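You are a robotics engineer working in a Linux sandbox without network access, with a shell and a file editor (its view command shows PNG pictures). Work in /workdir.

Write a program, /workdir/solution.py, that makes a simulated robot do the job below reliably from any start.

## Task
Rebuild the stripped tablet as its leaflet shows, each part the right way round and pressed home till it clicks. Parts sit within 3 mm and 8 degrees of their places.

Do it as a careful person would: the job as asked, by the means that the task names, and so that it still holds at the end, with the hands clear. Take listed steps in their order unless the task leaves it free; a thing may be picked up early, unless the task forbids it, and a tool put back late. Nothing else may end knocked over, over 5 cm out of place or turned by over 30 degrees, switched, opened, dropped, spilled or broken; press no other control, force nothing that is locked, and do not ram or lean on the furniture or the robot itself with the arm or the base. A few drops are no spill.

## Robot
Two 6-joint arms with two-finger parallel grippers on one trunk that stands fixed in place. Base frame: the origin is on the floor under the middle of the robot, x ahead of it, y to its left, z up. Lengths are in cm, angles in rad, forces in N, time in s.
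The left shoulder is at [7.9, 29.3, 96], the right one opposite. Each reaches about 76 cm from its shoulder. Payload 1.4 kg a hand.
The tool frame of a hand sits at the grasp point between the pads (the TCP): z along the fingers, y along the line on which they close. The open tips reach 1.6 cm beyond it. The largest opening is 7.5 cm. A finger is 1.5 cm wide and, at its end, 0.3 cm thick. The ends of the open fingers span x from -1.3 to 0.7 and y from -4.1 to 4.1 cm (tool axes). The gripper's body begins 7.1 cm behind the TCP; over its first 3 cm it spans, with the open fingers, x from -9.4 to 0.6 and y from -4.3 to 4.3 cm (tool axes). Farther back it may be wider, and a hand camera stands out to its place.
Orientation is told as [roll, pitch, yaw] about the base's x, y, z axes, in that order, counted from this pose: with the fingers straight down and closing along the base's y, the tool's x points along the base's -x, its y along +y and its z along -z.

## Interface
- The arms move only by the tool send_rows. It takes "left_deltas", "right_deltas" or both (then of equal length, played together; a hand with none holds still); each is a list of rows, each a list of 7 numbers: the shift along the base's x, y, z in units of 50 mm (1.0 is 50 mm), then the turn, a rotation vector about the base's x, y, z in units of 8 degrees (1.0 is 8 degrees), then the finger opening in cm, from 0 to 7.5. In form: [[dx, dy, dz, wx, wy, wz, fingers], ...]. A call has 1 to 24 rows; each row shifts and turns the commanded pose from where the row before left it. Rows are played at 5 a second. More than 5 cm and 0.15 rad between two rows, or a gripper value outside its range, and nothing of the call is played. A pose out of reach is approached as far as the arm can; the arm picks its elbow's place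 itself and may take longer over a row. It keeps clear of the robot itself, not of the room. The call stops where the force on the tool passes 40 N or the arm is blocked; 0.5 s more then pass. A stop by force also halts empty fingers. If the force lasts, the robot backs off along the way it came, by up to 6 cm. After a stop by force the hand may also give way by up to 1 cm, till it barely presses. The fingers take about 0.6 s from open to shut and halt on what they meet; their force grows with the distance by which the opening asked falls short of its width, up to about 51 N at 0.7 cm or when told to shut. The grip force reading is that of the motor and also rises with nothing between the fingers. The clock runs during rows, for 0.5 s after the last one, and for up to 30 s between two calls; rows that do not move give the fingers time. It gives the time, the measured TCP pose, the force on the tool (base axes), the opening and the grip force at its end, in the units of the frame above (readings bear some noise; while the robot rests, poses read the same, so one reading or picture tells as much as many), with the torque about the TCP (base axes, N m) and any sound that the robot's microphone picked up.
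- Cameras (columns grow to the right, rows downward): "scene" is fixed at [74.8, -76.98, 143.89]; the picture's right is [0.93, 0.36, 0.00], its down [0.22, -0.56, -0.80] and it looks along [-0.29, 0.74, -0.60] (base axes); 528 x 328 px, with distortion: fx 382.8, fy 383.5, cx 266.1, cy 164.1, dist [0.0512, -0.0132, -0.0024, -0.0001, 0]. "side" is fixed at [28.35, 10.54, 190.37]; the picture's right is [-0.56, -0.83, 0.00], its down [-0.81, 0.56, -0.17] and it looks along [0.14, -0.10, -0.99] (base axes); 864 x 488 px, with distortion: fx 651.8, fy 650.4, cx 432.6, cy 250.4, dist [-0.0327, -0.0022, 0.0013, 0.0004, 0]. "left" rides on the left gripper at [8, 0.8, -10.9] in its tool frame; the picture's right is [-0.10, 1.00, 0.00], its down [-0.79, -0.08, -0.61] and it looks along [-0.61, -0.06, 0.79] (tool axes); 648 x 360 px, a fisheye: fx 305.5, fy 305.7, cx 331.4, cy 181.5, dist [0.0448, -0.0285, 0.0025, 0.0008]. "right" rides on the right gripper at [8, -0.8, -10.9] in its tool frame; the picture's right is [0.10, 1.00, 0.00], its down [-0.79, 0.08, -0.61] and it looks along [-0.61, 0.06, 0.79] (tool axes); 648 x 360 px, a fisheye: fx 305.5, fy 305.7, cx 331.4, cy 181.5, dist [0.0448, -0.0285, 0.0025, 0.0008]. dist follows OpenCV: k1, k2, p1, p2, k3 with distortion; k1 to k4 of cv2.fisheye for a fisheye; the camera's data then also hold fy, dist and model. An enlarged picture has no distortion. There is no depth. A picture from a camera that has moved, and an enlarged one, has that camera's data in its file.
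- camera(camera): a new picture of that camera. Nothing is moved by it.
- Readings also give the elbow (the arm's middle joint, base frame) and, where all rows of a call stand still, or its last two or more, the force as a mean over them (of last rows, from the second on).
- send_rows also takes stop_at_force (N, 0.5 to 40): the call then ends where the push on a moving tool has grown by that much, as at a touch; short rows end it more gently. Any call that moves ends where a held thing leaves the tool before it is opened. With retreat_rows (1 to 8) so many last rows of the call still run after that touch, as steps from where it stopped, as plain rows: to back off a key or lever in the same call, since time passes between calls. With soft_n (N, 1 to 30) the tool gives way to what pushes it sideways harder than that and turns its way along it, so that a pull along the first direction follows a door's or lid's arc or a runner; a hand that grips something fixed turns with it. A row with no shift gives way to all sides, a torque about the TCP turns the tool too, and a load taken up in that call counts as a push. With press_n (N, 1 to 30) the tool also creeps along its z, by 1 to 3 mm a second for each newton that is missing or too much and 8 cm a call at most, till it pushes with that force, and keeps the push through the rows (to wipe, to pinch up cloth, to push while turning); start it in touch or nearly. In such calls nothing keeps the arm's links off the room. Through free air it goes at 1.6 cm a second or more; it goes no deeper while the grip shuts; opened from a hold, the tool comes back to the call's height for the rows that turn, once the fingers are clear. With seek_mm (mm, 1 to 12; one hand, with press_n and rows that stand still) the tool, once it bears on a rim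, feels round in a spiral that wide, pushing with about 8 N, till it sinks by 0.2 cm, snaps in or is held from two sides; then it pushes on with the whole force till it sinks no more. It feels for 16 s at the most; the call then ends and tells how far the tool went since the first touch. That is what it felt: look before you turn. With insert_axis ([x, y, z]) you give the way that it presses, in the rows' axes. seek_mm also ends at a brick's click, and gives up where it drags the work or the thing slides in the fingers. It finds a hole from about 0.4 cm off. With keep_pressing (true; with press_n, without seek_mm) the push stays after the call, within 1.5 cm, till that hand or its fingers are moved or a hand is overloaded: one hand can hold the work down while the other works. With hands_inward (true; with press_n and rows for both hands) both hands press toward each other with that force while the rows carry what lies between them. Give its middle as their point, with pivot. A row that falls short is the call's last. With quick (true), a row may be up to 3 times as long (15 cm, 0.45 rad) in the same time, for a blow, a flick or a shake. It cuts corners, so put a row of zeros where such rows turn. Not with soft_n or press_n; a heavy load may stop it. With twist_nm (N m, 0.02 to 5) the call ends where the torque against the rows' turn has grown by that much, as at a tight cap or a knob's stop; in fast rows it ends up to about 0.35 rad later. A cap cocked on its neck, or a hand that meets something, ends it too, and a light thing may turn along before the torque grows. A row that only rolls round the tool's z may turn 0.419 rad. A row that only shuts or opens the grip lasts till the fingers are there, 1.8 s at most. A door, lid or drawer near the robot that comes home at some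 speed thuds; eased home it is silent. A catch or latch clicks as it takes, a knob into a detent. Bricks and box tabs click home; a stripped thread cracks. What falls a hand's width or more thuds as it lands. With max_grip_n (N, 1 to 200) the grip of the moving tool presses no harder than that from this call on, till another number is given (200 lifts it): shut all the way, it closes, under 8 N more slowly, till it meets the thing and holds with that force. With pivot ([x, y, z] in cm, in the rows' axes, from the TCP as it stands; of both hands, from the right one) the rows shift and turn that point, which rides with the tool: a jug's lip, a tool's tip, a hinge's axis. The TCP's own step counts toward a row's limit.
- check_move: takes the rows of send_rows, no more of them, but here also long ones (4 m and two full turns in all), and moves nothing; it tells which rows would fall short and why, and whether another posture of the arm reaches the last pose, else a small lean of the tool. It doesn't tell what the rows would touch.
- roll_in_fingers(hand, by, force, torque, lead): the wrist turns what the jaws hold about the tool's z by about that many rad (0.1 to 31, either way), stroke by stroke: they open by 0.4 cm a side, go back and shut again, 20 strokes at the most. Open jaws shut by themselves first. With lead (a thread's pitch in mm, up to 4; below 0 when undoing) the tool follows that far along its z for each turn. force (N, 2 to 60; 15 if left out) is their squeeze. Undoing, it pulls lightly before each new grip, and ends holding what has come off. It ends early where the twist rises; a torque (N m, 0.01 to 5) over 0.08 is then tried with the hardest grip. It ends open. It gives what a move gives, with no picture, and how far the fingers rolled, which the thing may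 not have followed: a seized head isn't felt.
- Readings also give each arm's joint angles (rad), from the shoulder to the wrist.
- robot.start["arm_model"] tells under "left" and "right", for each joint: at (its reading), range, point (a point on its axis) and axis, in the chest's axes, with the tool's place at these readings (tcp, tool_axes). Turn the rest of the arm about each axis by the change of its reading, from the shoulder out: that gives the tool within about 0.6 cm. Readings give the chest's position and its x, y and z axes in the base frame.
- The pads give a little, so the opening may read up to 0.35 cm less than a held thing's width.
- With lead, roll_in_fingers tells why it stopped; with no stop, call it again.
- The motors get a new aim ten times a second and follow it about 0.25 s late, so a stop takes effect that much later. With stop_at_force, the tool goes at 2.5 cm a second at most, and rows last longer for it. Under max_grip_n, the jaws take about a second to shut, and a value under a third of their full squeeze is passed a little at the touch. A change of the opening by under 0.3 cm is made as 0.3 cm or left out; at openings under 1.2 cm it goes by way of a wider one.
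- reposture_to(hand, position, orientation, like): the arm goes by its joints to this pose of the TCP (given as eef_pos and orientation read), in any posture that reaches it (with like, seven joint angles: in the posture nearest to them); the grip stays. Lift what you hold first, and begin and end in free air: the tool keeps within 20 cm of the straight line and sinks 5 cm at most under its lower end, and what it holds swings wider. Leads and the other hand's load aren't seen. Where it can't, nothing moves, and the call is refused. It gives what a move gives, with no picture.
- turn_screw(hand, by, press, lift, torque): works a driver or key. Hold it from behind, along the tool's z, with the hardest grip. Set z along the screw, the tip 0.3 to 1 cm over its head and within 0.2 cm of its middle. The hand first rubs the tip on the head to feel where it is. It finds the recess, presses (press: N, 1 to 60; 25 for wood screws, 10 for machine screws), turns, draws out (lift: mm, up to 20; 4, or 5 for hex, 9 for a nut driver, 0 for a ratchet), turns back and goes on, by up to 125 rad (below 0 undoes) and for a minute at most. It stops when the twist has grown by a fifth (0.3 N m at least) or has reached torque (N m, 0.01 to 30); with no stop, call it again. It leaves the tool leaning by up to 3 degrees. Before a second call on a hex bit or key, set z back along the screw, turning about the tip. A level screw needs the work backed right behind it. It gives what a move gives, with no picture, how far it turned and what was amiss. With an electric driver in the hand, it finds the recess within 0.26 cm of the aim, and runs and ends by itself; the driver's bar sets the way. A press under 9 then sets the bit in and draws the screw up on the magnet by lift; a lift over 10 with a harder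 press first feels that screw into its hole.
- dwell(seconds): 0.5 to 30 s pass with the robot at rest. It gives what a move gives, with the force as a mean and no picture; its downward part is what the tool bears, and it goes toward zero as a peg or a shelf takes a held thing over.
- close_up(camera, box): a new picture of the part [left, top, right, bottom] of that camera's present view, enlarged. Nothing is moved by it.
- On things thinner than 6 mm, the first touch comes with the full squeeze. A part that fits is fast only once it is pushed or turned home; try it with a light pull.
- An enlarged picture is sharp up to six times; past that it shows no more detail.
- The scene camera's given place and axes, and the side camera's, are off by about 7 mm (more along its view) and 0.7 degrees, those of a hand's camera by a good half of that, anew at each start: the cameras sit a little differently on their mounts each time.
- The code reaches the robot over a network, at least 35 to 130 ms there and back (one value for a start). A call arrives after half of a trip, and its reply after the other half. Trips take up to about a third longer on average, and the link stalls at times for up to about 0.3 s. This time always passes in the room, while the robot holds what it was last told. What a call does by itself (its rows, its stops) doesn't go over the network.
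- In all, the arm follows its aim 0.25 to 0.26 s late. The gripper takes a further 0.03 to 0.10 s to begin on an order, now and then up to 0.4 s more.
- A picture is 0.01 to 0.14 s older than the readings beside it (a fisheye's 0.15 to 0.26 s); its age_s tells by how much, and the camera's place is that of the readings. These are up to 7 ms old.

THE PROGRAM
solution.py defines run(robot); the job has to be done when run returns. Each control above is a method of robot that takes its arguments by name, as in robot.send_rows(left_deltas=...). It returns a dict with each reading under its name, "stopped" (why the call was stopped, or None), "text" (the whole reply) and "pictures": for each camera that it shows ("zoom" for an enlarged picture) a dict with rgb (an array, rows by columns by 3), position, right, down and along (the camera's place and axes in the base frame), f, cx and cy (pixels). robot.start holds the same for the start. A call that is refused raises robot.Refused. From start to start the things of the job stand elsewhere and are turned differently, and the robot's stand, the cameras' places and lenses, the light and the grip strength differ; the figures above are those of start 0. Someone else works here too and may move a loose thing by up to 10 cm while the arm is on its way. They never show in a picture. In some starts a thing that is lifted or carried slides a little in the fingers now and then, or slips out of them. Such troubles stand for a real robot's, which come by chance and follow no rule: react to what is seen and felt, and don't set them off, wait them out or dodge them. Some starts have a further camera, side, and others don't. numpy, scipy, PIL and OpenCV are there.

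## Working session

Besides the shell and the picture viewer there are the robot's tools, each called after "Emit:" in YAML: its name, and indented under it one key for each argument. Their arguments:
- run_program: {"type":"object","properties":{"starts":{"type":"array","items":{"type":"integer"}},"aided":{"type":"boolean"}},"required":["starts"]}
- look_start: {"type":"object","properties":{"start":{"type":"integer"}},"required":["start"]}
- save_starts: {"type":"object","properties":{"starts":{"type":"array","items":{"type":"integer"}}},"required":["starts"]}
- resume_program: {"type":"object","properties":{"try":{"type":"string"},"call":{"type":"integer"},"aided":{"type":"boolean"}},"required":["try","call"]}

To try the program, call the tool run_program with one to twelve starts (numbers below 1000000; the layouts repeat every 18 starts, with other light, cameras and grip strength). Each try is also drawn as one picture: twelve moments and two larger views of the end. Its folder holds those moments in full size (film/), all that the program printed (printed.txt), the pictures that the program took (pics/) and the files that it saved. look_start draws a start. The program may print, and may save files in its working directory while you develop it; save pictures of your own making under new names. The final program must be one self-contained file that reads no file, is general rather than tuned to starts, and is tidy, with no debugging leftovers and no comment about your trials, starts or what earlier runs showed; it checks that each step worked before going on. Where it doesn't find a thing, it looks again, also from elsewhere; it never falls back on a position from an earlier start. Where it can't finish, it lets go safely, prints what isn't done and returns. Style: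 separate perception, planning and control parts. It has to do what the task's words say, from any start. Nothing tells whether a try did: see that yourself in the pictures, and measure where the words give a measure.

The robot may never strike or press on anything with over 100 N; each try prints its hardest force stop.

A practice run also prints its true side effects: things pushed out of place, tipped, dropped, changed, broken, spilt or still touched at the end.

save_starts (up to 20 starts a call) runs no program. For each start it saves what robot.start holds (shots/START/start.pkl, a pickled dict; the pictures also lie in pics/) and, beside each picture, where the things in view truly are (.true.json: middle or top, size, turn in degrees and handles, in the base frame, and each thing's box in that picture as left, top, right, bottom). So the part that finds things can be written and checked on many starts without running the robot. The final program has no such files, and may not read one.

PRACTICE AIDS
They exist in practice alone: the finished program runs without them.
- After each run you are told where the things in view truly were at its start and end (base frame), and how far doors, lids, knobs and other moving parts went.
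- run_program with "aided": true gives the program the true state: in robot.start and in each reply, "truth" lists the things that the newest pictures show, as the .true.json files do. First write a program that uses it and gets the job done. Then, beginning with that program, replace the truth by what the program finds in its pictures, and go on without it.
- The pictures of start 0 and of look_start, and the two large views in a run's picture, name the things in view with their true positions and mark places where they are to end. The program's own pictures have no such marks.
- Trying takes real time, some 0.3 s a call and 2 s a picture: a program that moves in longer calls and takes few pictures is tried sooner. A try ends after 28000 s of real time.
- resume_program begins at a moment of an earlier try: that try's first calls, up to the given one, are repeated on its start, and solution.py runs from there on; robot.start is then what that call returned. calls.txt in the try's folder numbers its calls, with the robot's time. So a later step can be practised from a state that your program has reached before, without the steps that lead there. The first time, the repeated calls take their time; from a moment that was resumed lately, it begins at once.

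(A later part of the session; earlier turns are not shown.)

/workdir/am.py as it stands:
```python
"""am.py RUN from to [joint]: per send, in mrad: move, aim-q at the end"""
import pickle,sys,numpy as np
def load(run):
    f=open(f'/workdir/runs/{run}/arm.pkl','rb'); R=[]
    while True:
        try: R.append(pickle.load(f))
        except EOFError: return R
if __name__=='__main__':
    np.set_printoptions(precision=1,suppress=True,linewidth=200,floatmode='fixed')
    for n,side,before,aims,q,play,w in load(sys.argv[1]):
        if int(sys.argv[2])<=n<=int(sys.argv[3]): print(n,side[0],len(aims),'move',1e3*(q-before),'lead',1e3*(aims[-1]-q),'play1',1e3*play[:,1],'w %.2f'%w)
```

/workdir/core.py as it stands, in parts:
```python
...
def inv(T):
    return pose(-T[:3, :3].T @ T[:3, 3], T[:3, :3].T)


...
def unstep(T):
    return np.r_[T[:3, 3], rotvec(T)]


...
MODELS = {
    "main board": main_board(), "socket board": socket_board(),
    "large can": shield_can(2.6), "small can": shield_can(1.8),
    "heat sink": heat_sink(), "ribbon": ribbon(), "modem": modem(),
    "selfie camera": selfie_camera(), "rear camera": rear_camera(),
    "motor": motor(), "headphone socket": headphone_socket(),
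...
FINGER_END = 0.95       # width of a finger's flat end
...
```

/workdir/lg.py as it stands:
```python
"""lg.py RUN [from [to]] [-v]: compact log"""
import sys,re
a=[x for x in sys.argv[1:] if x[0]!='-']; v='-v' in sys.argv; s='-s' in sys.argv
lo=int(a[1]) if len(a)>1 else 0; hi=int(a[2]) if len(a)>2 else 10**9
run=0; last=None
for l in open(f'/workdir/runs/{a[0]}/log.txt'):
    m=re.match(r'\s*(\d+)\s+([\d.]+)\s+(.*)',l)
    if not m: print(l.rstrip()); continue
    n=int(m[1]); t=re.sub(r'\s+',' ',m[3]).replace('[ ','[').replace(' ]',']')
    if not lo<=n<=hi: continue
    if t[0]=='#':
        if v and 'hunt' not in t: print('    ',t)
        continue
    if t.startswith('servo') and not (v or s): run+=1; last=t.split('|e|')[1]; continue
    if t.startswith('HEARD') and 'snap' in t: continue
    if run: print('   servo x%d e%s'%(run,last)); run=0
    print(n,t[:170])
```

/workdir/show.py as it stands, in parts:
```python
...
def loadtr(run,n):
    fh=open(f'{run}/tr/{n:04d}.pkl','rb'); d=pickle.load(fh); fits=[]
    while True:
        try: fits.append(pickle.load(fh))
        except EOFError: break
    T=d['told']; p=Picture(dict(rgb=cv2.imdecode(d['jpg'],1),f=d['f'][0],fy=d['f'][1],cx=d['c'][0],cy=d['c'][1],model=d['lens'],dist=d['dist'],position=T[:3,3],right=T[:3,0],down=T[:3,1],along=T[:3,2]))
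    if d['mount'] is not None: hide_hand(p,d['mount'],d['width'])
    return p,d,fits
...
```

View /workdir/runs/035_start85/film.png

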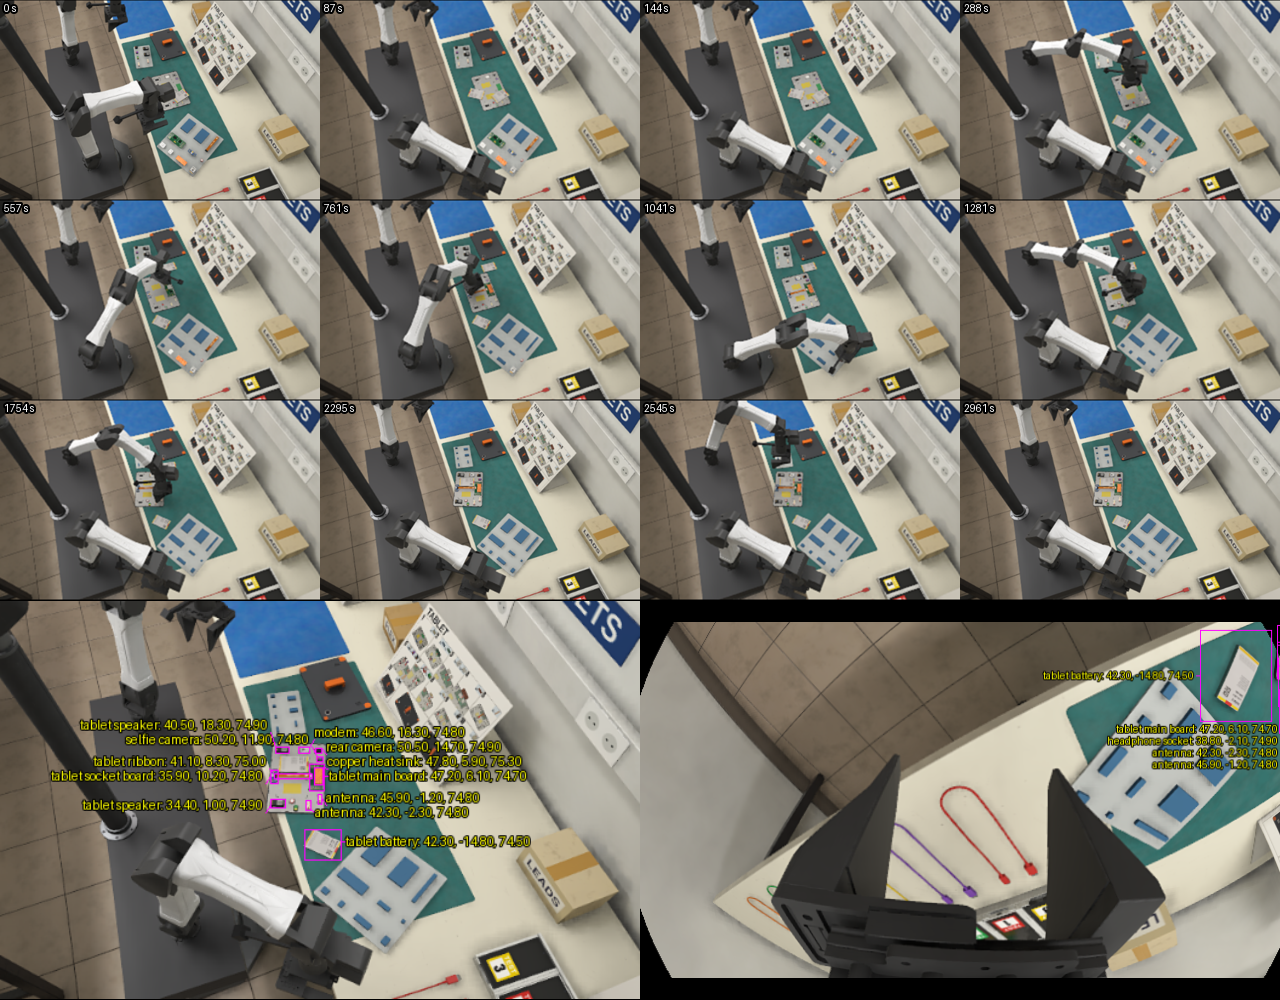

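```bash
cd /workdir; python lg.py 035_start85 900 1162 | cut -c1-190 | grep -v "JUMP" | head -60; echo ...; python lg.py 035_start85 1440 1956 | grep -v "servo\|pushed\|STOPPED" | cut -c1-190 | head -70
```

```text
900 DONE headphone socket [0.013 0.015 0. 0. 0. -0.006] TRUE headphone socket [47.8, -7.0, 74.9] yaw -91.0 tilt 0 z [74.6, 75.2]
900 CHECKPOINT 900 == fit antenna pics 285 real 1854s cpu 199s
900 route left cost 2.0 + 0.1 pitch 28 at [-0. -0.159 0.15] w 2.8 open 3.8 4.8 final tilt 0.00
   servo x3 e 0.1
912 closed w 2.70 tips at [-0.025 -0.105 0.181]
   servo x4 e 1.4
   servo x1 e 1.2
   servo x3 e 0.9
   servo x2 e 0.7
   servo x2 e 0.7
   servo x3 e 0.8
985 landed [0.025 0.003 -0.142 -0.02 -0.003 0.003] gap -0.16 drop 0.00
989 lies [-0.002 -0.207 0. 0. 0. -0.007]
990 DONE antenna [0.008 -0.025 0. 0. 0. -0.001] TRUE antenna [52.5, -2.5, 75.0] yaw -91.0 tilt 2 z [74.6, 75.3]
990 CHECKPOINT 990 == fit antenna pics 315 real 2004s cpu 211s
990 route left cost 0.9 + 0.1 pitch 20 at [-0. -0.25 0.15] w 2.8 open 3.8 4.8 final tilt 0.00
   servo x2 e 0.3
1000 closed w 2.70 tips at [-0.023 -0.301 0.214]
   servo x3 e 11.2
1016 SETBACK the hand has met something
1016 route left cost 0.0 + 2.4 pitch 19 at [-0.025 -0.295 0.217] w 2.9 open 3.9 None final tilt 0.00
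   servo x1 e 6.9
   servo x1 e 1.8
   servo x12 e 3.4
   servo x1 e 4.6
1073 SETBACK the hand can't be steered to its place
1073 route left cost 0.0 + 4.0 pitch 19 at [-0.033 -0.224 0.219] w 2.9 open 3.9 None final tilt 0.00
1075 STOPPED send_rows stopped in row 5 (left hand): the held thing left the tool; the commanded pose is now the measured one
1077 SETBACK stopped in row 5 (left hand): the held thing left the tool; the commanded pose is now the measured one
1079 SETBACK the antenna is not in the fingers
1088 found antenna 0.70 [50.544 -5.786 74.555] yaw -90 tilt 1
   servo x2 e 0.7
1103 pushed 12 lag 8.3 tip [-0.024 -0.238 0.091]
1104 pushed 18 lag 11.8 tip [-0.009 -0.211 0.071]
1105 pushed 24 lag 15.2 tip [-0.023 -0.228 0.095]
1106 pushed 30 lag 18.4 tip [-0.052 -0.271 0.073]
1107 STOPPED send_rows stopped in row 5 (left hand): the arm was blocked (hand on something outside); the commanded pose is now the measured one
1109 SETBACK stopped in row 5 (left hand): the arm was blocked (hand on something outside); the commanded pose is now the measured one
   servo x2 e 0.5
1120 pushed 12 lag 8.2 tip [-0.06 -0.212 0.032]
1121 pushed 18 lag 11.7 tip [-0.052 -0.159 0.017]
1122 pushed 24 lag 15.1 tip [0.001 -0.101 0.019]
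1123 pushed 30 lag 18.3 tip [-0.119 -0.205 -0.002]
1124 STOPPED send_rows stopped in row 4 (left hand): the arm was blocked (hand on something outside); the commanded pose is now the measured one
1126 SETBACK stopped in row 4 (left hand): the arm was blocked (hand on something outside); the commanded pose is now the measured one
   servo x2 e 1.0
1141 pushed 12 lag 7.9 tip [-0.05 -0.297 0.011]
1142 pushed 18 lag 11.3 tip [-0.055 -0.306 0.006]
1143 pushed 24 lag 14.7 tip [-0.034 -0.288 -0.003]
1144 pushed 30 lag 18.0 tip [-0.021 -0.279 0.04]
1145 STOPPED send_rows stopped in row 5 (left hand): the arm was blocked (hand on something outside); the commanded pose is now the measured one
1147 SETBACK stopped in row 5 (left hand): the arm was blocked (hand on something outside); the commanded pose is now the measured one
   servo x3 e 0.3
1161 pushed 12 lag 7.2 tip [-0.024 -0.194 0.022]
1162 pushed 18 lag 10.2 tip [-0.008 -0.156 0.017]
...
1460 refasten headphone socket
1482 DONE antenna [0.007 -0.001 0. 0. 0. 0.002] 
1482 CHECKPOINT 1482 == fit speaker pics 420 real 2742s cpu 263s
1482 route left cost 0.0 + 0.0 pitch 10 at [-0. -0.4 0.25] w 2.0 open 3.0 4.0 final tilt 0.00
1497 closed w 1.91 tips at [-0.003 -0.16 0.301]
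1502 JUMP [-0.317 -1.692 0.137 0.014 -0.003 -0.008] doubt 0.33
1504 JUMP [-0.323 -1.697 0.141 0.014 -0.003 -0.009] doubt 0.33
1521 landed [-0.008 -0.032 0.026 -0.013 -0.001 -0.002] gap 0.00 drop 0.00
1525 lies [-0.014 -0.016 0. 0. 0. -0.001]
1542 DONE speaker [0.015 0.007 0. 0. 0. -0.001] 
1542 CHECKPOINT 1542 == fit speaker pics 439 real 2813s cpu 268s
1542 route left cost 0.0 + 0.1 pitch 10 at [-0. -0.4 0.25] w 2.0 open 3.0 4.0 final tilt 0.00
1557 closed w 1.91 tips at [-0.006 -0.448 0.207]
1562 JUMP [-0.005 1.399 0.245 0.001 0.011 -0.001] doubt 0.35
1564 JUMP [-0.006 1.43 0.271 -0.001 0.01 -0.003] doubt 0.35
1581 landed [-0.018 -0.02 0.032 -0.002 -0.025 0.001] gap 0.00 drop 0.00
1585 lies [-0.018 -0.008 0. 0. 0. 0.001]
1603 DONE speaker [0.01 0.004 0. 0. 0. -0.] 
1603 CHECKPOINT 1603 == fit battery pics 458 real 2890s cpu 273s
1603 route left cost 0.0 + 0.7 pitch 10 at [-0. -0.4 0.24] w 5.6 open 6.1 7.5 final tilt 0.00
1607 JUMP [0.75 -2.029 -0.016 0.023 0.007 -0.013] doubt 0.34
1609 JUMP [0.745 -2.028 0.001 0.024 0.006 -0.013] doubt 0.34
1612 SETBACK the battery has moved
1612 route left cost 1.0 + 0.7 pitch 20 at [0. 1.35 0.24] w 5.6 open 6.1 7.5 final tilt 0.00
1642 closed w 5.53 tips at [-0.002 1.189 0.361]
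1649 JUMP [-0.401 1.111 -0.054 0.004 0.001 0.003] doubt 0.30
1651 JUMP [-0.472 1.104 -0.032 0.004 -0.003 0.003] doubt 0.30
1663 landed [0.036 0. 0.052 -0.003 -0.02 0.004] gap -0.02 drop 0.00
1667 lies [0.038 0.02 0. 0. 0. 0.004]
1684 DONE battery [0.009 0.018 0. 0. 0. 0.004] 
1684 CHECKPOINT 1684 == fit battery pics 483 real 2995s cpu 283s
1684 route right cost 0.3 + 0.9 pitch 10 at [-0. -0.4 0.24] w 5.6 open 6.1 7.5 final tilt 0.00
1690 SETBACK the battery is not where it was
1756 JUMP [0.86 0.691 0.126 -0.002 -0.004 -0.005] doubt 0.30
1758 JUMP [0.952 0.688 0.146 0. -0.001 0.002] doubt 0.30
1791 JUMP [-0.521 -1.026 -0.051 0.009 -0.009 -0.005] doubt 0.36
1793 JUMP [-0.52 -0.998 -0.055 0.009 -0.009 0.003] doubt 0.36
1817 JUMP [-0.963 -0.744 -0.001 0.002 -0.005 -0.007] doubt 0.34
1819 JUMP [-1.015 -0.744 0.017 0.002 -0.007 -0.007] doubt 0.34
1846 JUMP [1.05 -0.154 0.256 0.005 0.015 -0.003] doubt 0.20
1848 JUMP [0.873 -0.144 0.087 0.005 0.009 -0.004] doubt 0.20
1944 JUMP [0.438 -0.396 0.163 -0.001 0.009 -0.006] doubt 0.18
1946 JUMP [0.441 -0.381 0.1 0. 0.005 -0.] doubt 0.18
```

```bash
cd /workdir; awk '$1>=912 && $1<=1100' runs/035_start85/log.txt | grep -v "measure\|hunt" | cut -c1-150 | sed 's/  */ /g' | head -120; grep HEARD runs/035_start85/log.txt | tail -7; cat src/30_kinematics.py | sed -n 50,87p; grep -n "class Anchor" -B1 -A75 src/*.py | cut -d- -f3- | head -100
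```

```text
 912 1172.0 #272 sight 0.95 869
 912 1172.0 closed w 2.70 tips at [-0.025 -0.105 0.181]
 917 1180.0 #273 sight 0.92 1387
 919 1181.9 #274 sight 0.83 1139
 919 1181.9 servo [ 0.271 -0.255 -0.006 0.012 -0.006] z -0.03 |e| 7.5
 921 1183.5 #275 sight 0.91 1234
 921 1183.5 servo [-0.079 0.142 -0.003 -0.003 0.003] z 0.29 |e| 3.3
 924 1185.9 #276 sight 0.86 1059
 924 1185.9 servo [ 0.023 0.041 -0.005 -0.018 0.004] z -0.47 |e| 1.0
 925 1187.6 HEARD heard: snap
 926 1187.6 #277 sight 0.83 1018
 926 1187.6 servo [-0.04 0.052 0.011 0.02 -0.001] z -0.69 |e| 1.4
 928 1189.2 #278 sight 0.86 1069
 928 1189.2 JUMP [-0.278 0.061 0.268 -0.016 0.003 -0.003] doubt 0.09
 930 1190.8 #279 sight 0.87 1078
 930 1190.8 JUMP [-0.282 0.066 0.266 -0.016 0.003 -0.004] doubt 0.09
 931 1192.3 servo [-0.016 0.056 -0.001 -0.001 -0.005] z -0.64 |e| 1.2
 937 1198.5 #280 sight 0.86 1080
 937 1198.5 JUMP [-0.24 -0.173 0.02 0.007 -0.002 -0.004] doubt 0.08
 939 1200.1 #281 sight 0.86 1086
 939 1200.1 JUMP [-0.241 -0.173 0.019 0.007 -0.002 -0.004] doubt 0.08
 940 1201.6 servo [-0.029 0.061 0.003 -0.005 -0.005] z -0.66 |e| 1.4
 946 1207.8 #282 sight 0.86 1068
 946 1207.8 servo [-0.044 0.063 0.004 -0.003 -0.004] z -0.66 |e| 1.6
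 952 1214.2 #283 sight 0.86 1106
 952 1214.2 servo [ 0.012 0.034 -0.002 -0.019 -0.006] z -0.59 |e| 0.9
 954 1215.8 #284 sight 0.86 1080
 954 1215.8 JUMP [-0.295 -0.326 -0.031 0.005 -0.004 -0.004] doubt 0.10
 956 1217.4 #285 sight 0.86 1075
 956 1217.4 JUMP [-0.287 -0.328 -0.022 0.005 -0.004 -0.004] doubt 0.10
 957 1218.9 servo [-0.032 0.04 0. -0.016 -0.001] z -0.63 |e| 1.1
 961 1222.4 #286 sight 0.86 1091
 961 1222.4 servo [-0. 0.026 -0.004 -0.023 -0.002] z -0.60 |e| 0.7
 963 1223.9 #287 sight 0.86 1083
 963 1223.9 JUMP [-0.303 -0.315 0.367 0.002 0.015 0. ] doubt 0.10
 965 1225.4 #288 sight 0.86 1086
 965 1225.4 JUMP [-0.288 -0.311 0.38 0.003 0.016 -0. ] doubt 0.10
 966 1227.0 servo [-0.021 0.024 -0.006 -0.017 0.001] z -0.60 |e| 0.7
 969 1229.3 #289 sight 0.87 1104
 969 1229.3 servo [ 0.003 0.024 -0.004 -0.022 -0.001] z -0.58 |e| 0.7
 971 1230.8 #290 sight 0.85 1082
 971 1230.8 JUMP [-0.08 -0.269 0.343 -0.004 0.016 0. ] doubt 0.10
 973 1232.4 #291 sight 0.86 1094
 973 1232.4 JUMP [-0.084 -0.257 0.358 -0.004 0.017 0. ] doubt 0.10
 974 1233.9 servo [ 0.003 0.024 -0.004 -0.02 -0.001] z -0.58 |e| 0.6
 977 1236.2 #292 sight 0.86 1114
 977 1236.2 servo [ 0.026 0.019 -0.005 -0.024 -0.002] z -0.55 |e| 0.8
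 979 1237.9 #293 sight 0.86 1106
 979 1237.9 servo [ 0.023 0.022 -0.004 -0.022 -0.002] z -0.56 |e| 0.8
 982 1240.5 #294 sight 0.85 1093
 982 1240.5 JUMP [-0.588 -0.126 -0.667 0.01 -0.02 -0.009] doubt 0.08
 984 1242.1 #295 sight 0.86 1099
 984 1242.1 JUMP [-0.597 -0.129 -0.674 0.01 -0.02 -0.009] doubt 0.08
 985 1243.6 landed [ 0.025 0.003 -0.142 -0.02 -0.003 0.003] gap -0.16 drop 0.00
 989 1247.3 #296 sight 0.90 1116
 989 1247.3 lies [-0.002 -0.207 0. 0. 0. -0.007]
 990 1247.3 #297 sight 0.90 1126
 990 1247.3 DONE antenna [ 0.008 -0.025 0. 0. 0. -0.001] TRUE antenna [52.5, -2.5, 75.0] yaw -91.0 tilt 2 z [74.6, 75.3]
 990 1247.3 CHECKPOINT 990 == fit antenna pics 315 real 2004s cpu 211s
 990 1247.3 route left cost 0.9 + 0.1 pitch 20 at [-0. -0.25 0.15] w 2.8 open 3.8 4.8 final tilt 0.00
 993 1252.9 #298 sight 0.97 854
 995 1255.1 #299 sight 0.98 735
 995 1255.1 servo [ 0.178 -0.017 -0.008 -0.018 -0.002] z 0.21 |e| 1.0
 998 1258.0 #300 sight 0.98 662
 998 1258.0 servo [ 0.065 -0.027 -0.007 -0.013 -0.003] z 0.18 |e| 0.3
1000 1260.2 #301 sight 0.97 646
1000 1260.2 closed w 2.70 tips at [-0.023 -0.301 0.214]
1005 1268.5 #302 sight 0.93 1419
1007 1270.2 #303 sight 0.93 1299
1007 1270.2 servo [-0.02 0.01 0.009 -0.008 -0.009] z -0.37 |e| 0.6
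1010 1272.7 #304 sight 0.92 1304
1010 1272.7 servo [-0.024 0.003 0.01 -0.007 -0.008] z -0.32 |e| 0.6
1014 1276.4 #305 sight 0.90 1277
1014 1276.4 servo [-0.47 0.293 0.019 0.018 -0.011] z 0.63 |e| 11.2
1016 1278.9 SETBACK the hand has met something
1016 1278.9 route left cost 0.0 + 2.4 pitch 19 at [-0.025 -0.295 0.217] w 2.9 open 3.9 None final tilt 0.00
1019 1281.0 #306 sight 0.93 1445
1021 1282.9 #307 sight 0.92 1359
1021 1282.9 servo [ 0.282 -0.192 -0. -0.021 -0.007] z -0.06 |e| 6.9
1023 1284.7 #308 sight 0.93 1325
1023 1284.7 JUMP [-0.32 -0.194 0.01 0.007 -0.009 -0.003] doubt 0.09
1025 1286.2 #309 sight 0.91 1333
1025 1286.2 servo [ 0.061 -0.064 0.004 -0.016 -0.002] z -0.05 |e| 1.8
1026 1287.7 HEARD heard: snap
1027 1287.7 #310 sight 0.92 1316
1027 1287.7 JUMP [-0.344 -0.182 -0.307 0.01 -0.011 -0.004] doubt 0.08
1029 1289.2 #311 sight 0.93 1264
1029 1289.2 servo [-0.016 0.044 0.007 -0.01 -0. ] z -0.64 |e| 1.0
1033 1293.0 #312 sight 0.92 1262
1033 1293.0 servo [-0.001 0.03 0. -0.017 -0.002] z -0.60 |e| 0.7
1036 1295.5 #313 sight 0.93 1266
1036 1295.5 servo [-0.005 0.03 -0.001 -0.018 -0.001] z -0.61 |e| 0.7
1039 1298.0 #314 sight 0.93 1276
1039 1298.0 servo [-0.017 0.043 0.001 -0.013 -0.001] z -0.63 |e| 1.0
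1042 1300.4 #315 sight 0.93 1260
1042 1300.4 servo [-0.038 0.036 0.003 -0.009 0.004] z -0.64 |e| 1.1
1046 1304.1 #316 sight 0.93 1269
1046 1304.1 servo [-0.046 0.028 0.003 -0.007 0.009] z -0.64 |e| 1.1
1051 1309.2 #317 sight 0.93 1256
1051 1309.2 servo [-0.029 0.012 -0. -0.014 0.008] z -0.61 |e| 0.8
1055 1312.8 #318 sight 0.93 1272
1055 1312.8 servo [ 0.009 0.001 -0.007 -0.018 0.006] z -0.57 |e| 0.5
1057 1314.5 #319 sight 0.94 1277
1057 1314.5 servo [-0.008 0.063 0.005 -0.004 -0.006] z -0.64 |e| 1.3
1061 1318.4 #320 sight 0.94 1275
1061 1318.4 servo [ 0.041 0.034 -0.007 -0.01 -0.007] z -0.57 |e| 1.1
1065 1322.5 #321 sight 0.94 1278
1065 1322.5 servo [ 0.091 0.036 -0.014 -0.007 -0.014] z -0.54 |e| 2.1
1069 1326.2 #322 sight 0.93 1278
1069 1326.2 servo [ 0.163 0.024 -0.022 -0.008 -0.021] z -0.47 |e| 3.4
1071 1328.1 #323 sight 0.94 1297
1071 1328.1 JUMP [-0.031 0.245 0.497 -0.059 -0.043 -0.001] doubt 0.10
1073 1329.6 #324 sight 0.94 1289
1073 1329.6 servo [ 0.211 0.055 -0.021 0.02 -0.034] z -0.49 |e| 4.6
1073 1329.6 SETBACK the hand can't be steered to its place
1073 1329.6 route left cost 0.0 + 4.0 pitch 19 at [-0.033 -0.224 0.219] w 2.9 open 3.9 None final tilt 0.00
1079 1336.8 SETBACK the antenna is not in the fingers
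1082 1340.7 #325 sight 0.88 2127
1088 1366.1 #326 sight 0.82 916
1088 1366.1 found antenna 0.70 [50.544 -5.786 74.555] yaw -90 tilt 1
 823 1071.7    HEARD heard: snap
 896 1153.2    HEARD heard: snap
 925 1187.6    HEARD heard: snap
1026 1287.7    HEARD heard: snap
1538 1966.3    HEARD heard: snap
1599 2032.9    HEARD heard: snap
1680 2121.7    HEARD heard: snap
    def lever(self, q, point):
        """Shift of a point that rides with the tool, per radian of each joint."""
        _, points, axes = self.frames(q)
        return np.cross(axes, point - points).T

    def inverse(self, T):
        """Joint angles for a tool pose, and the room left to the nearest limit:
        cm of stretch, or tenths of a radian at a joint. Below zero it is out of reach."""
        base, shoulder, elbow, forearm = self.points[:4]
        wrist = apply(T @ inv(self.tool), self.wrist)
        azimuth = np.arctan2(wrist[1] - base[1], wrist[0] - base[0])
        plane = turn((0, 0, -azimuth))
        z = plane @ T[:3, 2]
        lean = np.arctan2(z[0], z[2]) % (2 * np.pi)
        span = (plane @ (wrist - base) + base - shoulder
                - (self.wrist[2] - forearm[2]) * np.array([np.sin(lean), 0, np.cos(lean)]))[[0, 2]]
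        upper, lower = (elbow - shoulder)[[0, 2]], (forearm - elbow)[[0, 2]]
        a, b, c = (np.linalg.norm(v) for v in (upper, lower, span))
        bend = np.arccos(np.clip((c * c - a * a - b * b) / (2 * a * b), -1, 1))
        q = np.zeros(6)
        q[0] = azimuth * self.axes[0, 2]
        q[1] = np.arctan2(*span) - np.arctan2(b * np.sin(bend), a + b * np.cos(bend))
        q[2] = bend - np.arctan2(*lower)
        q[3] = lean - q[1] - q[2]
        q[4] = np.arccos(np.clip(z[1] * self.tool[1, 2], -1, 1))
        R = turn((0, 0, azimuth)) @ turn((0, lean, 0)) @ turn(self.axes[4] * q[4])
        q[5] = rotvec(R.T @ T[:3, :3] @ self.tool[:3, :3].T) @ self.axes[5]
        margins = np.minimum(q - self.limits[:, 0], self.limits[:, 1] - q)
        return q, min(a + b - c, 10 * margins.min())

    def solve(self, T):
        """Joint angles that match a pose within reach exactly."""
        q = self.inverse(T)[0]
        for _ in range(2):
            now = self.forward(q)
            error = np.r_[T[:3, 3] - now[:3, 3], rotvec(T[:3, :3] @ now[:3, :3].T)]
            q = q + np.clip(np.linalg.lstsq(self.jacobian(q), error, rcond=1e-5)[0], -0.01, 0.01)
        return q

src/20_vision.py:404:class Anchor:
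    """The frame of something that mostly stays put: a first guess of its pose, and
    how far off that may be, which grows whenever the thing may have been pushed."""

    SIGMA = np.array((1.5, 1.5, 0.1, 0.001, 0.001, 0.05))

    def __init__(self, guess):
        self.pose, self.variance = guess, 1.0

    def jolt(self, distance):
        self.variance += (distance / self.SIGMA[0]) ** 2


class Belief:
    """How far a hand truly lies from where its motors read it.

    A Gaussian process over the sightings of anchors: steady offsets of the joints,
    the hand and the base, a part that changes with posture, a part that drifts
    from look to look, and the error of each anchor's own guess."""

    JOINT, HAND, BASE = (0.01, 0.01, 0.015, 0.02, 0.02, 0.04), (0.4,) * 3 + (0.04,) * 3, (0.3,) * 3 + (0.005,) * 3
    POSTURE, DRIFT = np.repeat([0.3, 0.008], 3), np.repeat([0.08, 0.004], 3)
    MEMORY = 60

    def __init__(self, chain):
        self.chain, self.sightings, self.looks = chain, [], 0

    def _describe(self, q, anchor):
        hand = self.chain.forward(q) @ HAND
        steady = np.hstack([self.chain.jacobian(q) * self.JOINT,
                            np.kron(np.eye(2), hand[:3, :3]) * self.HAND, np.diag(self.BASE)])
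        own = np.eye(6)
        own[:3, 3:] = np.cross(np.eye(3), hand[:3, 3] - anchor.pose[:3, 3]).T
        return q, self.looks, anchor, anchor.variance, steady, own * anchor.SIGMA

    def _kernel(self, these, those):
        q, t, anchor, variance, steady, own = zip(*these)
        q2, t2, anchor2, variance2, steady2, own2 = zip(*those)
        distance = np.linalg.norm(np.array(q)[:, None] - np.array(q2), axis=2)
        later = np.abs(np.subtract.outer(t, t2))
        same = np.array([[a is b for b in anchor2] for a in anchor]) * np.minimum.outer(variance, variance2)
        return (np.vstack(steady) @ np.vstack(steady2).T
                + np.kron(same, np.ones((6, 6))) * (np.vstack(own) @ np.vstack(own2).T)
                + np.kron(np.exp(-distance ** 2 / 0.5), np.diag(self.POSTURE ** 2))
                + np.kron(np.exp(-later / 3 - distance / 0.4), np.diag(self.DRIFT ** 2)))

    def note(self, q, anchor, hand, covariance):
        """At the joint angles q the hand was seen at `hand`, taking the anchor's guess as true."""
        self.looks += 1
        read = self.chain.forward(q) @ HAND
        error = np.r_[hand[:3, 3] - read[:3, 3], rotvec(hand[:3, :3] @ read[:3, :3].T)]
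        if len(self.sightings) >= self.MEMORY:
            angles = np.array([s[0][0] for s in self.sightings])
            gaps = np.linalg.norm(angles[:, None] - angles, axis=2) + np.tril(np.full((len(angles),) * 2, 9.0))
            del self.sightings[gaps[:-10].min(1).argmin()]
        self.sightings.append((self._describe(q, anchor), error, covariance))
        inputs, errors, noises = zip(*self.sightings)
        self.precision = np.linalg.inv(self._kernel(inputs, inputs) + block_diag(*noises))
        self.weights = self.precision @ np.concatenate(errors)

    def knows(self, anchor):
        return any(inputs[2] is anchor for inputs, _, _ in self.sightings)

    def error(self, q, anchor):
        if not self.sightings:
            return np.zeros(6)
        return self._kernel([self._describe(q, anchor)], [s[0] for s in self.sightings]) @ self.weights

    def doubt(self, q, anchor):
        """The standard deviation that is left in the error."""
        this = [self._describe(q, anchor)]
        covariance = self._kernel(this, this)
        if self.sightings:
            cross = self._kernel(this, [s[0] for s in self.sightings])
            covariance -= cross @ self.precision @ cross.T
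        return np.sqrt(np.abs(np.diag(covariance)) + self.DRIFT ** 2)
```

```bash
cd /workdir; cat t34.py; python t34.py 035_start85 917 930 | cut -c1-220; python t34.py 035_start85 1019 1029 | cut -c1-220; grep -n "PLAY\|STIFF\|BACKLASH" src/00* src/30* | head
```

```text
import sys,pickle
from core import *
from am import load
np.set_printoptions(precision=2,suppress=True,linewidth=200)
st=pickle.load(open('shots/0/start.pkl','rb')); ch={s:Chain(st,s) for s in ('left','right')}
print(ch['right'].limits.T)
for n,side,before,aims,q,play,w in load(sys.argv[1]):
    if int(sys.argv[2])<=n<=int(sys.argv[3]):
        T=ch[side].forward(q); print(n,side[0],len(aims),'q',q,'aim-q',aims[-1]-q,'tool',T[:3,3],'z',T[:3,2],'wr',apply(T,WRIST),'room %.1f'%ch[side].inverse(T)[1])
[[-2.58 -1.54  0.24 -1.54  0.03 -2.06]
 [ 3.02  2.06  3.05  1.54  3.11  2.06]]
918 l 4 q [0.69 1.13 0.92 0.56 1.87 0.62] aim-q [-0.    0.02  0.03 -0.03  0.02  0.  ] tool [53.38 -5.92 78.56] z [ 0.56 -0.08 -0.83] wr [47.78 -4.41 94.72] room 3.0
920 l 3 q [0.69 1.15 0.87 0.59 1.85 0.62] aim-q [-0.01  0.03 -0.03  0.02 -0.02  0.  ] tool [53.7  -6.24 78.93] z [ 0.55 -0.09 -0.83] wr [48.18 -4.55 95.11] room 2.5
922 l 3 q [0.69 1.17 0.86 0.6  1.86 0.62] aim-q [-0.    0.02  0.01 -0.01 -0.    0.  ] tool [53.58 -6.1  78.15] z [ 0.54 -0.08 -0.83] wr [48.23 -4.59 94.4 ] room 2.5
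923 l 1 q [0.69 1.16 0.87 0.59 1.86 0.62] aim-q [-0.    0.   -0.01  0.   -0.    0.  ] tool [53.57 -6.08 78.29] z [ 0.55 -0.08 -0.83] wr [48.2  -4.56 94.53] room 2.5
925 l 3 q [0.69 1.14 0.93 0.54 1.86 0.62] aim-q [ 0.   -0.04  0.01 -0.02  0.02  0.  ] tool [53.58 -5.98 78.38] z [ 0.56 -0.09 -0.82] wr [47.91 -4.33 94.51] room 3.0
927 l 3 q [0.69 1.15 0.9  0.58 1.85 0.62] aim-q [-0.    0.02 -0.05  0.04 -0.01  0.  ] tool [53.26 -6.04 78.34] z [ 0.54 -0.09 -0.84] wr [47.99 -4.4  94.6 ] room 2.7
[[-2.58 -1.54  0.24 -1.54  0.03 -2.06]
 [ 3.02  2.06  3.05  1.54  3.11  2.06]]
1020 l 4 q [0.73 1.16 0.82 0.8  1.79 0.68] aim-q [ 0.   -0.04  0.01 -0.03  0.02  0.01] tool [48.7  -7.09 78.65] z [ 0.4  -0.07 -0.91] wr [46.01 -5.87 95.57] room 2.1
1022 l 4 q [0.73 1.15 0.83 0.78 1.78 0.67] aim-q [-0.   -0.   -0.02  0.02  0.    0.01] tool [48.71 -7.14 78.5 ] z [ 0.41 -0.08 -0.91] wr [45.97 -5.83 95.4 ] room 2.3
1026 l 2 q [0.73 1.16 0.83 0.78 1.78 0.67] aim-q [-0.   -0.02 -0.01  0.01  0.    0.  ] tool [48.61 -7.1  78.02] z [ 0.4  -0.08 -0.91] wr [45.97 -5.84 94.94] room 2.3
src/30_kinematics.py:10:STIFFNESS = np.array([8000, 8000, 8000, 1000, 1000, 1000.0])    # of the joints, in N cm per radian
```

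```bash
cd /workdir; python lg.py 035_start83 190 670 | grep -v "servo\|pushed\|STOPPED" | cut -c1-170 | head -64; python lg.py 035_start92 1380 1500 | grep -v "servo\|pushed\|watch" | cut -c1-170
```

```text
190 DONE main board [-0.002 0.005 0. 0. 0. -0.001] TRUE tablet main board [56.0, 3.1, 74.7] yaw -91.0 tilt 0 z [74.6, 74.9]
190 CHECKPOINT 190 == fit socket board pics 73 real 832s cpu 124s
190 route right cost 0.9 + 0.1 pitch 20 at [-0. -0.25 -0.12] w 4.4 open 5.4 6.4 final tilt 0.00
202 closed w 4.31 tips at [0.012 -0.373 -0.044]
208 SETBACK stopped in row 12 (right hand): the held thing left the tool; the commanded pose is now the measured one
210 SETBACK the socket board is not in the fingers
216 found socket board 0.71 [53.312 -11.904 74.764] yaw 98 tilt 171
216 righting right cost 0.9 tilt 171 -> 65 hand tilt 26 -> 80 w 1.6 at [62.751 -8.033 84.757]
219 SETBACK the socket board can't be taken as planned
219 righting right cost 1.6 tilt 167 -> 131 hand tilt 1 -> 36 w 1.6 at [62.751 -8.033 75.267]
222 SETBACK the socket board can't be taken as planned
222 righting right cost 2.5 tilt 172 -> 66 hand tilt 26 -> 80 w 1.6 at [62.751 -8.033 84.757]
236 closed w 1.55 tips at [-1.993 0.041 -0.527]
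246 HEARD heard: thud
261 found socket board 0.86 [50.784 -17.029 74.621] yaw -17 tilt 1
261 route right cost 1.0 + 1.6 pitch 20 at [-0. -0.25 -0.12] w 4.4 open 5.4 6.4 final tilt 0.00
272 closed w 4.31 tips at [0.012 -0.14 -0.009]
284 landed [0.031 -0.041 0.008 0.021 -0.004 -0.001] gap -0.02 drop 0.03
288 lies [0.031 -0.013 0. 0. 0. -0.006]
303 DONE socket board [-0.012 0.004 0. 0. 0. -0.006] TRUE tablet socket board [44.1, 3.4, 74.8] yaw -92.0 tilt 0 z [74.6, 75.1]
303 CHECKPOINT 303 == fit large can pics 104 real 1076s cpu 172s
303 route right cost 0.6 + 0.0 pitch 20 at [0.25 -0. -0.12] w 2.2 open 3.2 4.17 [4. -1.2 0.02 0. 0. -0.785] tilt 0.00
306 SETBACK the large can has moved
306 route right cost 1.6 + 0.1 pitch 28 at [-0. -0.159 -0.12] w 2.6 open 3.6 4.58 [0. -1.2 0.02 0. 0. 0.] tilt 0.00
324 closed w 2.51 tips at [0.013 0.067 -0.159]
336 landed [0.012 -0.158 0.024 -0.004 -0.006 -0.005] gap 0.01 drop 0.16
340 lies [0.014 -0.223 0. 0. 0. -0.002]
340 route left cost 1.6 + 0.1 pitch 28 at [-0. -0.159 -0.12] w 2.6 open 3.6 4.58 final tilt 0.00
355 closed w 2.51 tips at [0.002 -0.163 -0.025]
372 landed [-0.014 -0.09 0.115 0.003 -0.005 0.002] gap 0.11 drop 0.02
376 lies [-0.007 0.026 0. 0. 0. -0.]
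398 DONE large can [0.013 0.004 0. 0. 0. 0.005] TRUE large shield can [56.8, 4.5, 75.0] yaw -91.0 tilt 0 z [74.8, 75.1]
398 CHECKPOINT 398 == fit small can pics 132 real 1234s cpu 187s
398 route right cost 6.1 + 0.1 pitch 38 at [-0. -0.08 -0.12] w 1.8 open 2.8 3.7800000000000002 final tilt 0.00
404 SETBACK the small can has moved
404 route right cost 6.1 + 0.1 pitch 38 at [-0. -0.08 -0.12] w 1.8 open 2.8 3.5599999999999996 final tilt 0.00
421 SETBACK the fingers missed the small can
421 route right cost 0.5 + 0.1 pitch 20 at [-0. -0.25 -0.12] w 1.8 open 2.8 3.5599999999999996 [4. -1.2 0. 0. 0. 0.] tilt 0.00
434 SETBACK the fingers missed the small can
434 route right cost 7.6 + 0.1 pitch 38 at [-0. -0.08 -0.12] w 1.8 open 2.8 3.3199999999999994 final tilt 0.00
451 SETBACK the fingers missed the small can
451 route right cost 1.9 + 0.1 pitch 20 at [-0. -0.25 -0.12] w 1.8 open 2.8 3.5599999999999996 [4. -1.2 0. 0. 0. 0.] tilt 0.00
464 SETBACK the fingers missed the small can
464 route right cost 9.1 + 0.1 pitch 38 at [-0. -0.08 -0.12] w 1.8 open 2.8 3.3199999999999994 final tilt 0.00
480 SETBACK the fingers missed the small can
480 route right cost 3.4 + 0.1 pitch 20 at [-0. -0.25 -0.12] w 1.8 open 2.8 3.5599999999999996 [4. -1.2 0. 0. 0. 0.] tilt 0.00
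496 SETBACK the fingers missed the small can
496 route right cost 0.3 + 0.1 pitch 0 at [0.5 -0. -0.12] w 2.2 open 3.2 4.17 [17. -4. -0.35 0. 0. -1.571] tilt 0.00
508 closed w 2.11 tips at [0.375 0.008 -0.09]
522 landed [0.057 0.095 -0.083 0.002 0.008 0.003] gap -0.09 drop 0.10
526 lies [0.093 0.106 0. 0. 0. -0.002]
526 route left cost 5.1 + 0.1 pitch 34 at [-0. -0.091 -0.12] w 1.8 open 2.8 3.5599999999999996 final tilt 0.00
552 closed w 1.71 tips at [0.007 -0.209 -0.069]
566 landed [0.012 -0.125 0.059 0.025 -0.004 0.013] gap 0.03 drop 0.06
579 landed [0.094 0.137 0.319 0.007 0.004 0.003] gap 0.31 drop 0.06
582 landed [0.051 0.076 0.052 0.001 0.004 -0.002] gap 0.05 drop 0.06
587 lies [0.06 0.261 0. 0. 0. -0.005]
587 route left cost 2.1 + 0.1 pitch 28 at [-0. -0.159 -0.12] w 1.8 open 2.8 2.84 final tilt 0.00
598 closed w 1.71 tips at [-0.006 -0.289 0.099]
612 landed [-0.003 0.003 0.293 -0.002 -0.001 0.008] gap 0.29 drop 0.00
615 landed [-0.049 -0.07 -0.051 0.004 0.002 0.007] gap -0.06 drop 0.00
619 lies [-0.047 -0.175 0. 0. 0. 0.002]
619 route left cost 2.2 + 0.1 pitch 28 at [-0. -0.159 -0.12] w 1.8 open 2.8 2.6 final tilt 0.00
630 closed w 1.71 tips at [0.012 0.116 0.065]
1389 landed [0.018 0.019 0.274 0.008 -0.001 -0.002] gap 0.20 drop 0.00
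1392 landed [-0.039 -0.017 0.112 0.005 0.001 -0.001] gap 0.05 drop 0.00
1396 lies [-0.036 -0.02 -0.02 0.001 0.002 -0.001]
1420 DONE cover [-0.03 0.014 -0.035 0. 0.001 -0.001] 
1420 shell at [-0.643 -8.109 0. 0. 0. 0.171]
1420 slide cover right spot [0. 0. 3.11] shift [8.102 -0.727 0.] pitch 20
1433 went [6.99 -0.407 -0.281] hand turned [-0.005 0.035 0.009] lag [-0.038 0.085 -0.004 -0.032 0. -0.025]
1434 went [8.789 -0.831 -0.267] hand turned [0.02 -0.007 0.007] lag [-0.025 0.072 0.008 -0.015 0.02 -0.01]
1439 SETBACK the shell or a tray has moved
1439 shell at [0.014 -0.063 0. 0. 0. 0.339]
```

```bash
cd /workdir; awk '$1>=398 && $1<=436' runs/035_start83/log.txt | cut -c1-170 | sed 's/  */ /g' | grep -v "hunt" | head -60; sed -n 1,200p show.py | grep -n "argv" 
```

```text
 398 623.7 #113 sight 0.96 1203
 398 623.7 #113 measure large can 0.94 259
 398 623.7 DONE large can [0.013 0.004 0. 0. 0. 0.005] TRUE large shield can [56.8, 4.5, 75.0] yaw -91.0 tilt 0 z [74.8, 75.1]
 398 623.7 CHECKPOINT 398 == fit small can pics 132 real 1234s cpu 187s
 398 623.7 route right cost 6.1 + 0.1 pitch 38 at [-0. -0.08 -0.12] w 1.8 open 2.8 3.7800000000000002 final tilt 0.00
 404 637.2 #114 sight 0.91 1980
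 404 637.2 #114 measure small can 0.14 35
 404 637.2 #114 measure small can 0.22 54
 404 637.2 #114 measure small can 0.87 234
 404 637.2 #114 measure small can 0.87 235
 404 637.2 SETBACK the small can has moved
 404 637.2 route right cost 6.1 + 0.1 pitch 38 at [-0. -0.08 -0.12] w 1.8 open 2.8 3.5599999999999996 final tilt 0.00
 407 646.8 #115 sight 0.94 1999
 407 646.8 #115 measure small can 0.98 246
 407 646.8 #115 measure small can 0.99 249
 409 648.8 #116 sight 0.91 1493
 409 648.8 #116 measure small can 0.98 249
 409 648.8 #116 measure small can 0.98 249
 409 648.8 servo [ 0.591 -0.03 -0.005 -0.034 0. ] z 0.14 |e| 3.0
 411 650.3 #117 sight 0.90 1635
 411 650.3 #117 measure small can 0.98 249
 411 650.3 #117 measure small can 0.98 248
 411 650.3 servo [ 0.207 -0.12 -0.003 -0.012 -0.002] z 0.59 |e| 1.2
 414 652.8 #118 sight 0.90 1488
 414 652.8 #118 measure small can 0.97 249
 414 652.8 #118 measure small can 0.97 249
 414 652.8 servo [ 0.179 -0.117 -0.004 -0.011 -0.002] z 0.01 |e| 1.1
 421 662.6 SETBACK the fingers missed the small can
 421 662.6 route right cost 0.5 + 0.1 pitch 20 at [-0. -0.25 -0.12] w 1.8 open 2.8 3.5599999999999996 [ 4. -1.2 0. 0. 0. 0. ] tilt 0.00
 424 667.3 #119 sight 0.96 1504
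 424 667.3 #119 measure small can 0.94 233
 424 667.3 #119 measure small can 0.95 235
 426 669.2 #120 sight 0.98 1249
 426 669.2 #120 measure small can 0.94 237
 426 669.2 #120 measure small can 0.94 238
 426 669.2 servo [ 0.808 0.005 0. -0.031 -0.002] z -0.11 |e| 4.1
 428 670.7 #121 sight 0.98 1391
 428 670.7 #121 measure small can 0.97 244
 428 670.7 #121 measure small can 0.98 247
 428 670.7 servo [ 0.161 0.009 0.009 -0.006 0.002] z 0.03 |e| 0.8
 434 679.9 SETBACK the fingers missed the small can
 434 679.9 route right cost 7.6 + 0.1 pitch 38 at [-0. -0.08 -0.12] w 1.8 open 2.8 3.3199999999999994 final tilt 0.00
22:    run='runs/'+sys.argv[1]; mode=sys.argv[2]
24:    ims=[draw(run,int(n),crop,up,mode.endswith('p')) for n in sys.argv[3:]]
```

```bash
cd /workdir; python show.py 035_start83 c 114 118 119 121; python - <<'E'
from am import load
import numpy as np
for n,side,before,aims,q,play,w in load('035_start83'):
    if 414<=n<=435: print(n,side,w,np.round(q-before,3))
E
grep -n "small can\|large can\|def can" -A1 src/10_catalogue.py | head -30
```

```text
415 right 3.6 [ 0.     0.024 -0.003 -0.024  0.001  0.   ]
416 right 3.6 [ 0.    -0.001  0.    -0.004 -0.001  0.   ]
417 right 0.0 [ 0.  0. -0. -0.  0.  0.]
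418 right 0.0 [ 0. -0.  0.  0. -0. -0.]
419 right 3.6 [ 0.  0. -0. -0.  0. -0.]
420 right 3.6 [ 0.    -0.039 -0.    -0.002 -0.001  0.   ]
421 right 3.6 [ 0.     0.    -0.     0.     0.001  0.001]
423 right 3.6 [-0.027  0.048 -0.411  0.757 -0.116 -0.143]
425 right 3.6 [ 0.     0.078  0.022 -0.088  0.001 -0.006]
427 right 3.6 [ 0.     0.    -0.002 -0.03   0.011  0.002]
429 right 3.56 [ 0.     0.018 -0.004  0.003 -0.001  0.001]
430 right 3.6 [ 0.    -0.002  0.001 -0.003  0.001 -0.   ]
431 right 0.0 [ 0. -0.  0.  0. -0. -0.]
432 right 3.6 [ 0.     0.     0.    -0.    -0.002  0.   ]
433 right 3.6 [ 0.    -0.032  0.001 -0.003  0.     0.   ]
434 right 3.6 [ 0.     0.001 -0.     0.001 -0.    -0.   ]
196:    "large can": shield_can(2.6), "small can": shield_can(1.8),
197-    "heat sink": heat_sink(), "ribbon": ribbon(), "modem": modem(),
--
204:SYMMETRY = {"large can": np.pi, "small can": np.pi, "heat sink": np.pi, "motor": 0.01}
205-
--
211:    "large can": Handling(-0.12), "small can": Handling(-0.12), "heat sink": Handling(-0.12),
212-    "ribbon": Handling(0.0, spots=((0, 0), (0, 5.0), (0, -5.0))),
--
225:    Seat("large can", (-1.4, 6.0, 0.23), None), Seat("small can", (1.8, 6.0, 0.23), None),
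226-    Seat("heat sink", (0, 6.0, 0.55), None),
--
236:ON_MAIN_BOARD = "large can", "small can", "heat sink"
237-
--
280:    ["large can", "small can", "heat sink", "modem"], ["main board", "socket board", "motor"],
281-    ["battery", "battery", "ribbon"]])
```

View /workdir/v/a.png

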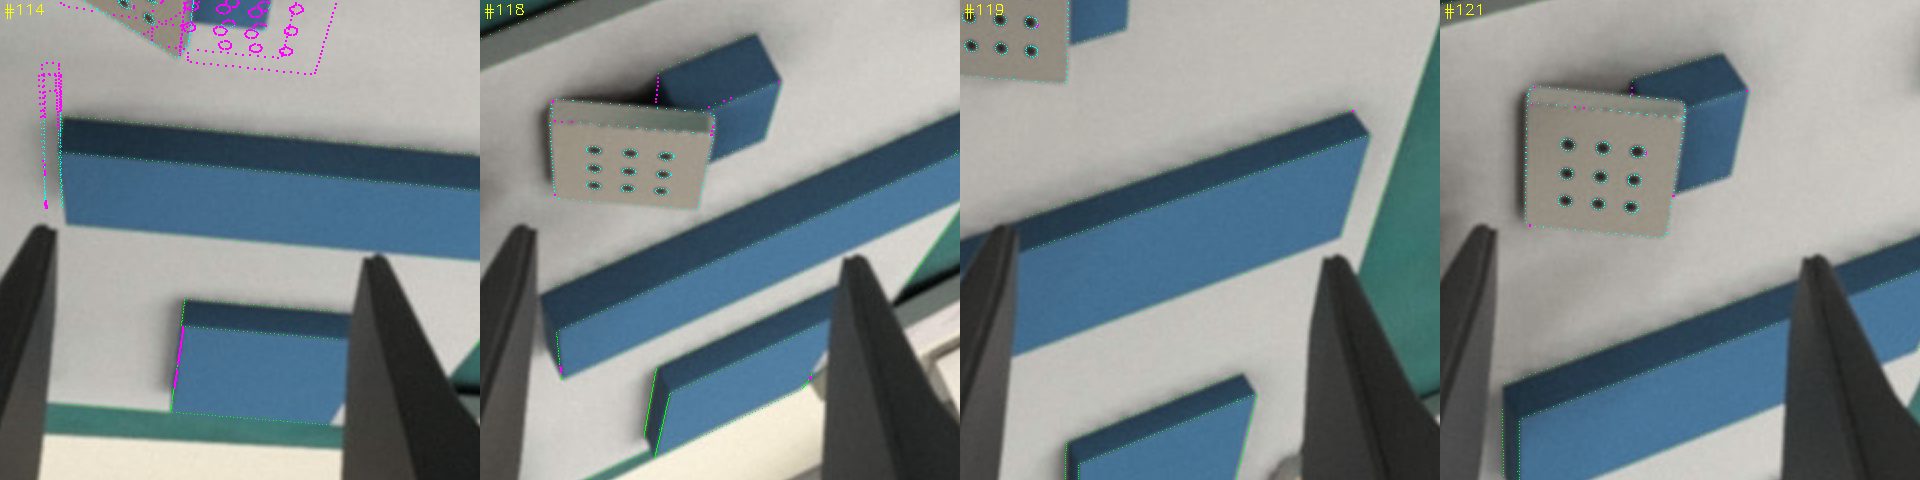

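```bash
cd /workdir; cat > t56.py <<'E'
import dev,core
from dev import *
from show import loadtr
for k in (115,118,121,124,127):
    p,d,fits=loadtr('runs/035_start83',k)
    sg=[f for f in fits if f[0]=='sight'][-1]
    tray=sg[1][0][1]
    for f in fits:
        if f[0].startswith('measure'): print(k,sg[1][0][0],round(f[3],2),unstep(inv(tray)@f[1][0][1]))
    print('   hand',(inv(tray)@inv(d['mount']))[:3,3],d['width'], (inv(tray)@inv(d['mount']))[:3,2])
E
python t56.py; python - <<'E'
from core import *
print(MODELS['small can'].size,MODELS['small can'].low,MODELS['small can'].high, FINGER_END)
E
```

```text
115 large tray 0.98 [ -2.924 -10.505   0.507  -0.003   0.51   -0.002]
115 large tray 0.99 [ -2.938 -10.425   0.457   0.001   0.509  -0.003]
   hand [ -2.969 -10.714   4.62 ] 3.6 [-0.376  0.622 -0.687]
118 large tray 0.97 [ -2.932 -10.487   0.473  -0.001   0.511  -0.004]
118 large tray 0.97 [ -2.94  -10.445   0.457   0.001   0.51   -0.003]
   hand [ -3.195 -10.092   1.603] 3.6 [-0.392  0.632 -0.669]
121 large tray 0.97 [ -2.867 -10.52    0.54   -0.01    0.506  -0.001]
121 large tray 0.98 [ -2.899 -10.442   0.48   -0.003   0.506  -0.003]
   hand [ -3.014 -10.245   1.618] 3.6 [-0.453  0.364 -0.814]
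124 large tray 0.98 [ -2.928 -10.502   0.478  -0.002   0.505  -0.002]
124 large tray 0.98 [ -2.938 -10.454   0.458  -0.      0.505  -0.002]
   hand [-3.005 -9.648  2.163] 3.29 [-0.384  0.646 -0.66 ]
127 large tray 0.95 [ -2.868 -10.511   0.532  -0.008   0.503  -0.002]
127 large tray 0.96 [ -2.899 -10.436   0.474  -0.002   0.503  -0.004]
   hand [ -3.008 -10.848   1.594] 3.6 [-0.457  0.34  -0.822]
[1.78 2.17 0.29] [-0.89  -1.085  0.   ] [0.89  1.085 0.29 ] 0.95
```

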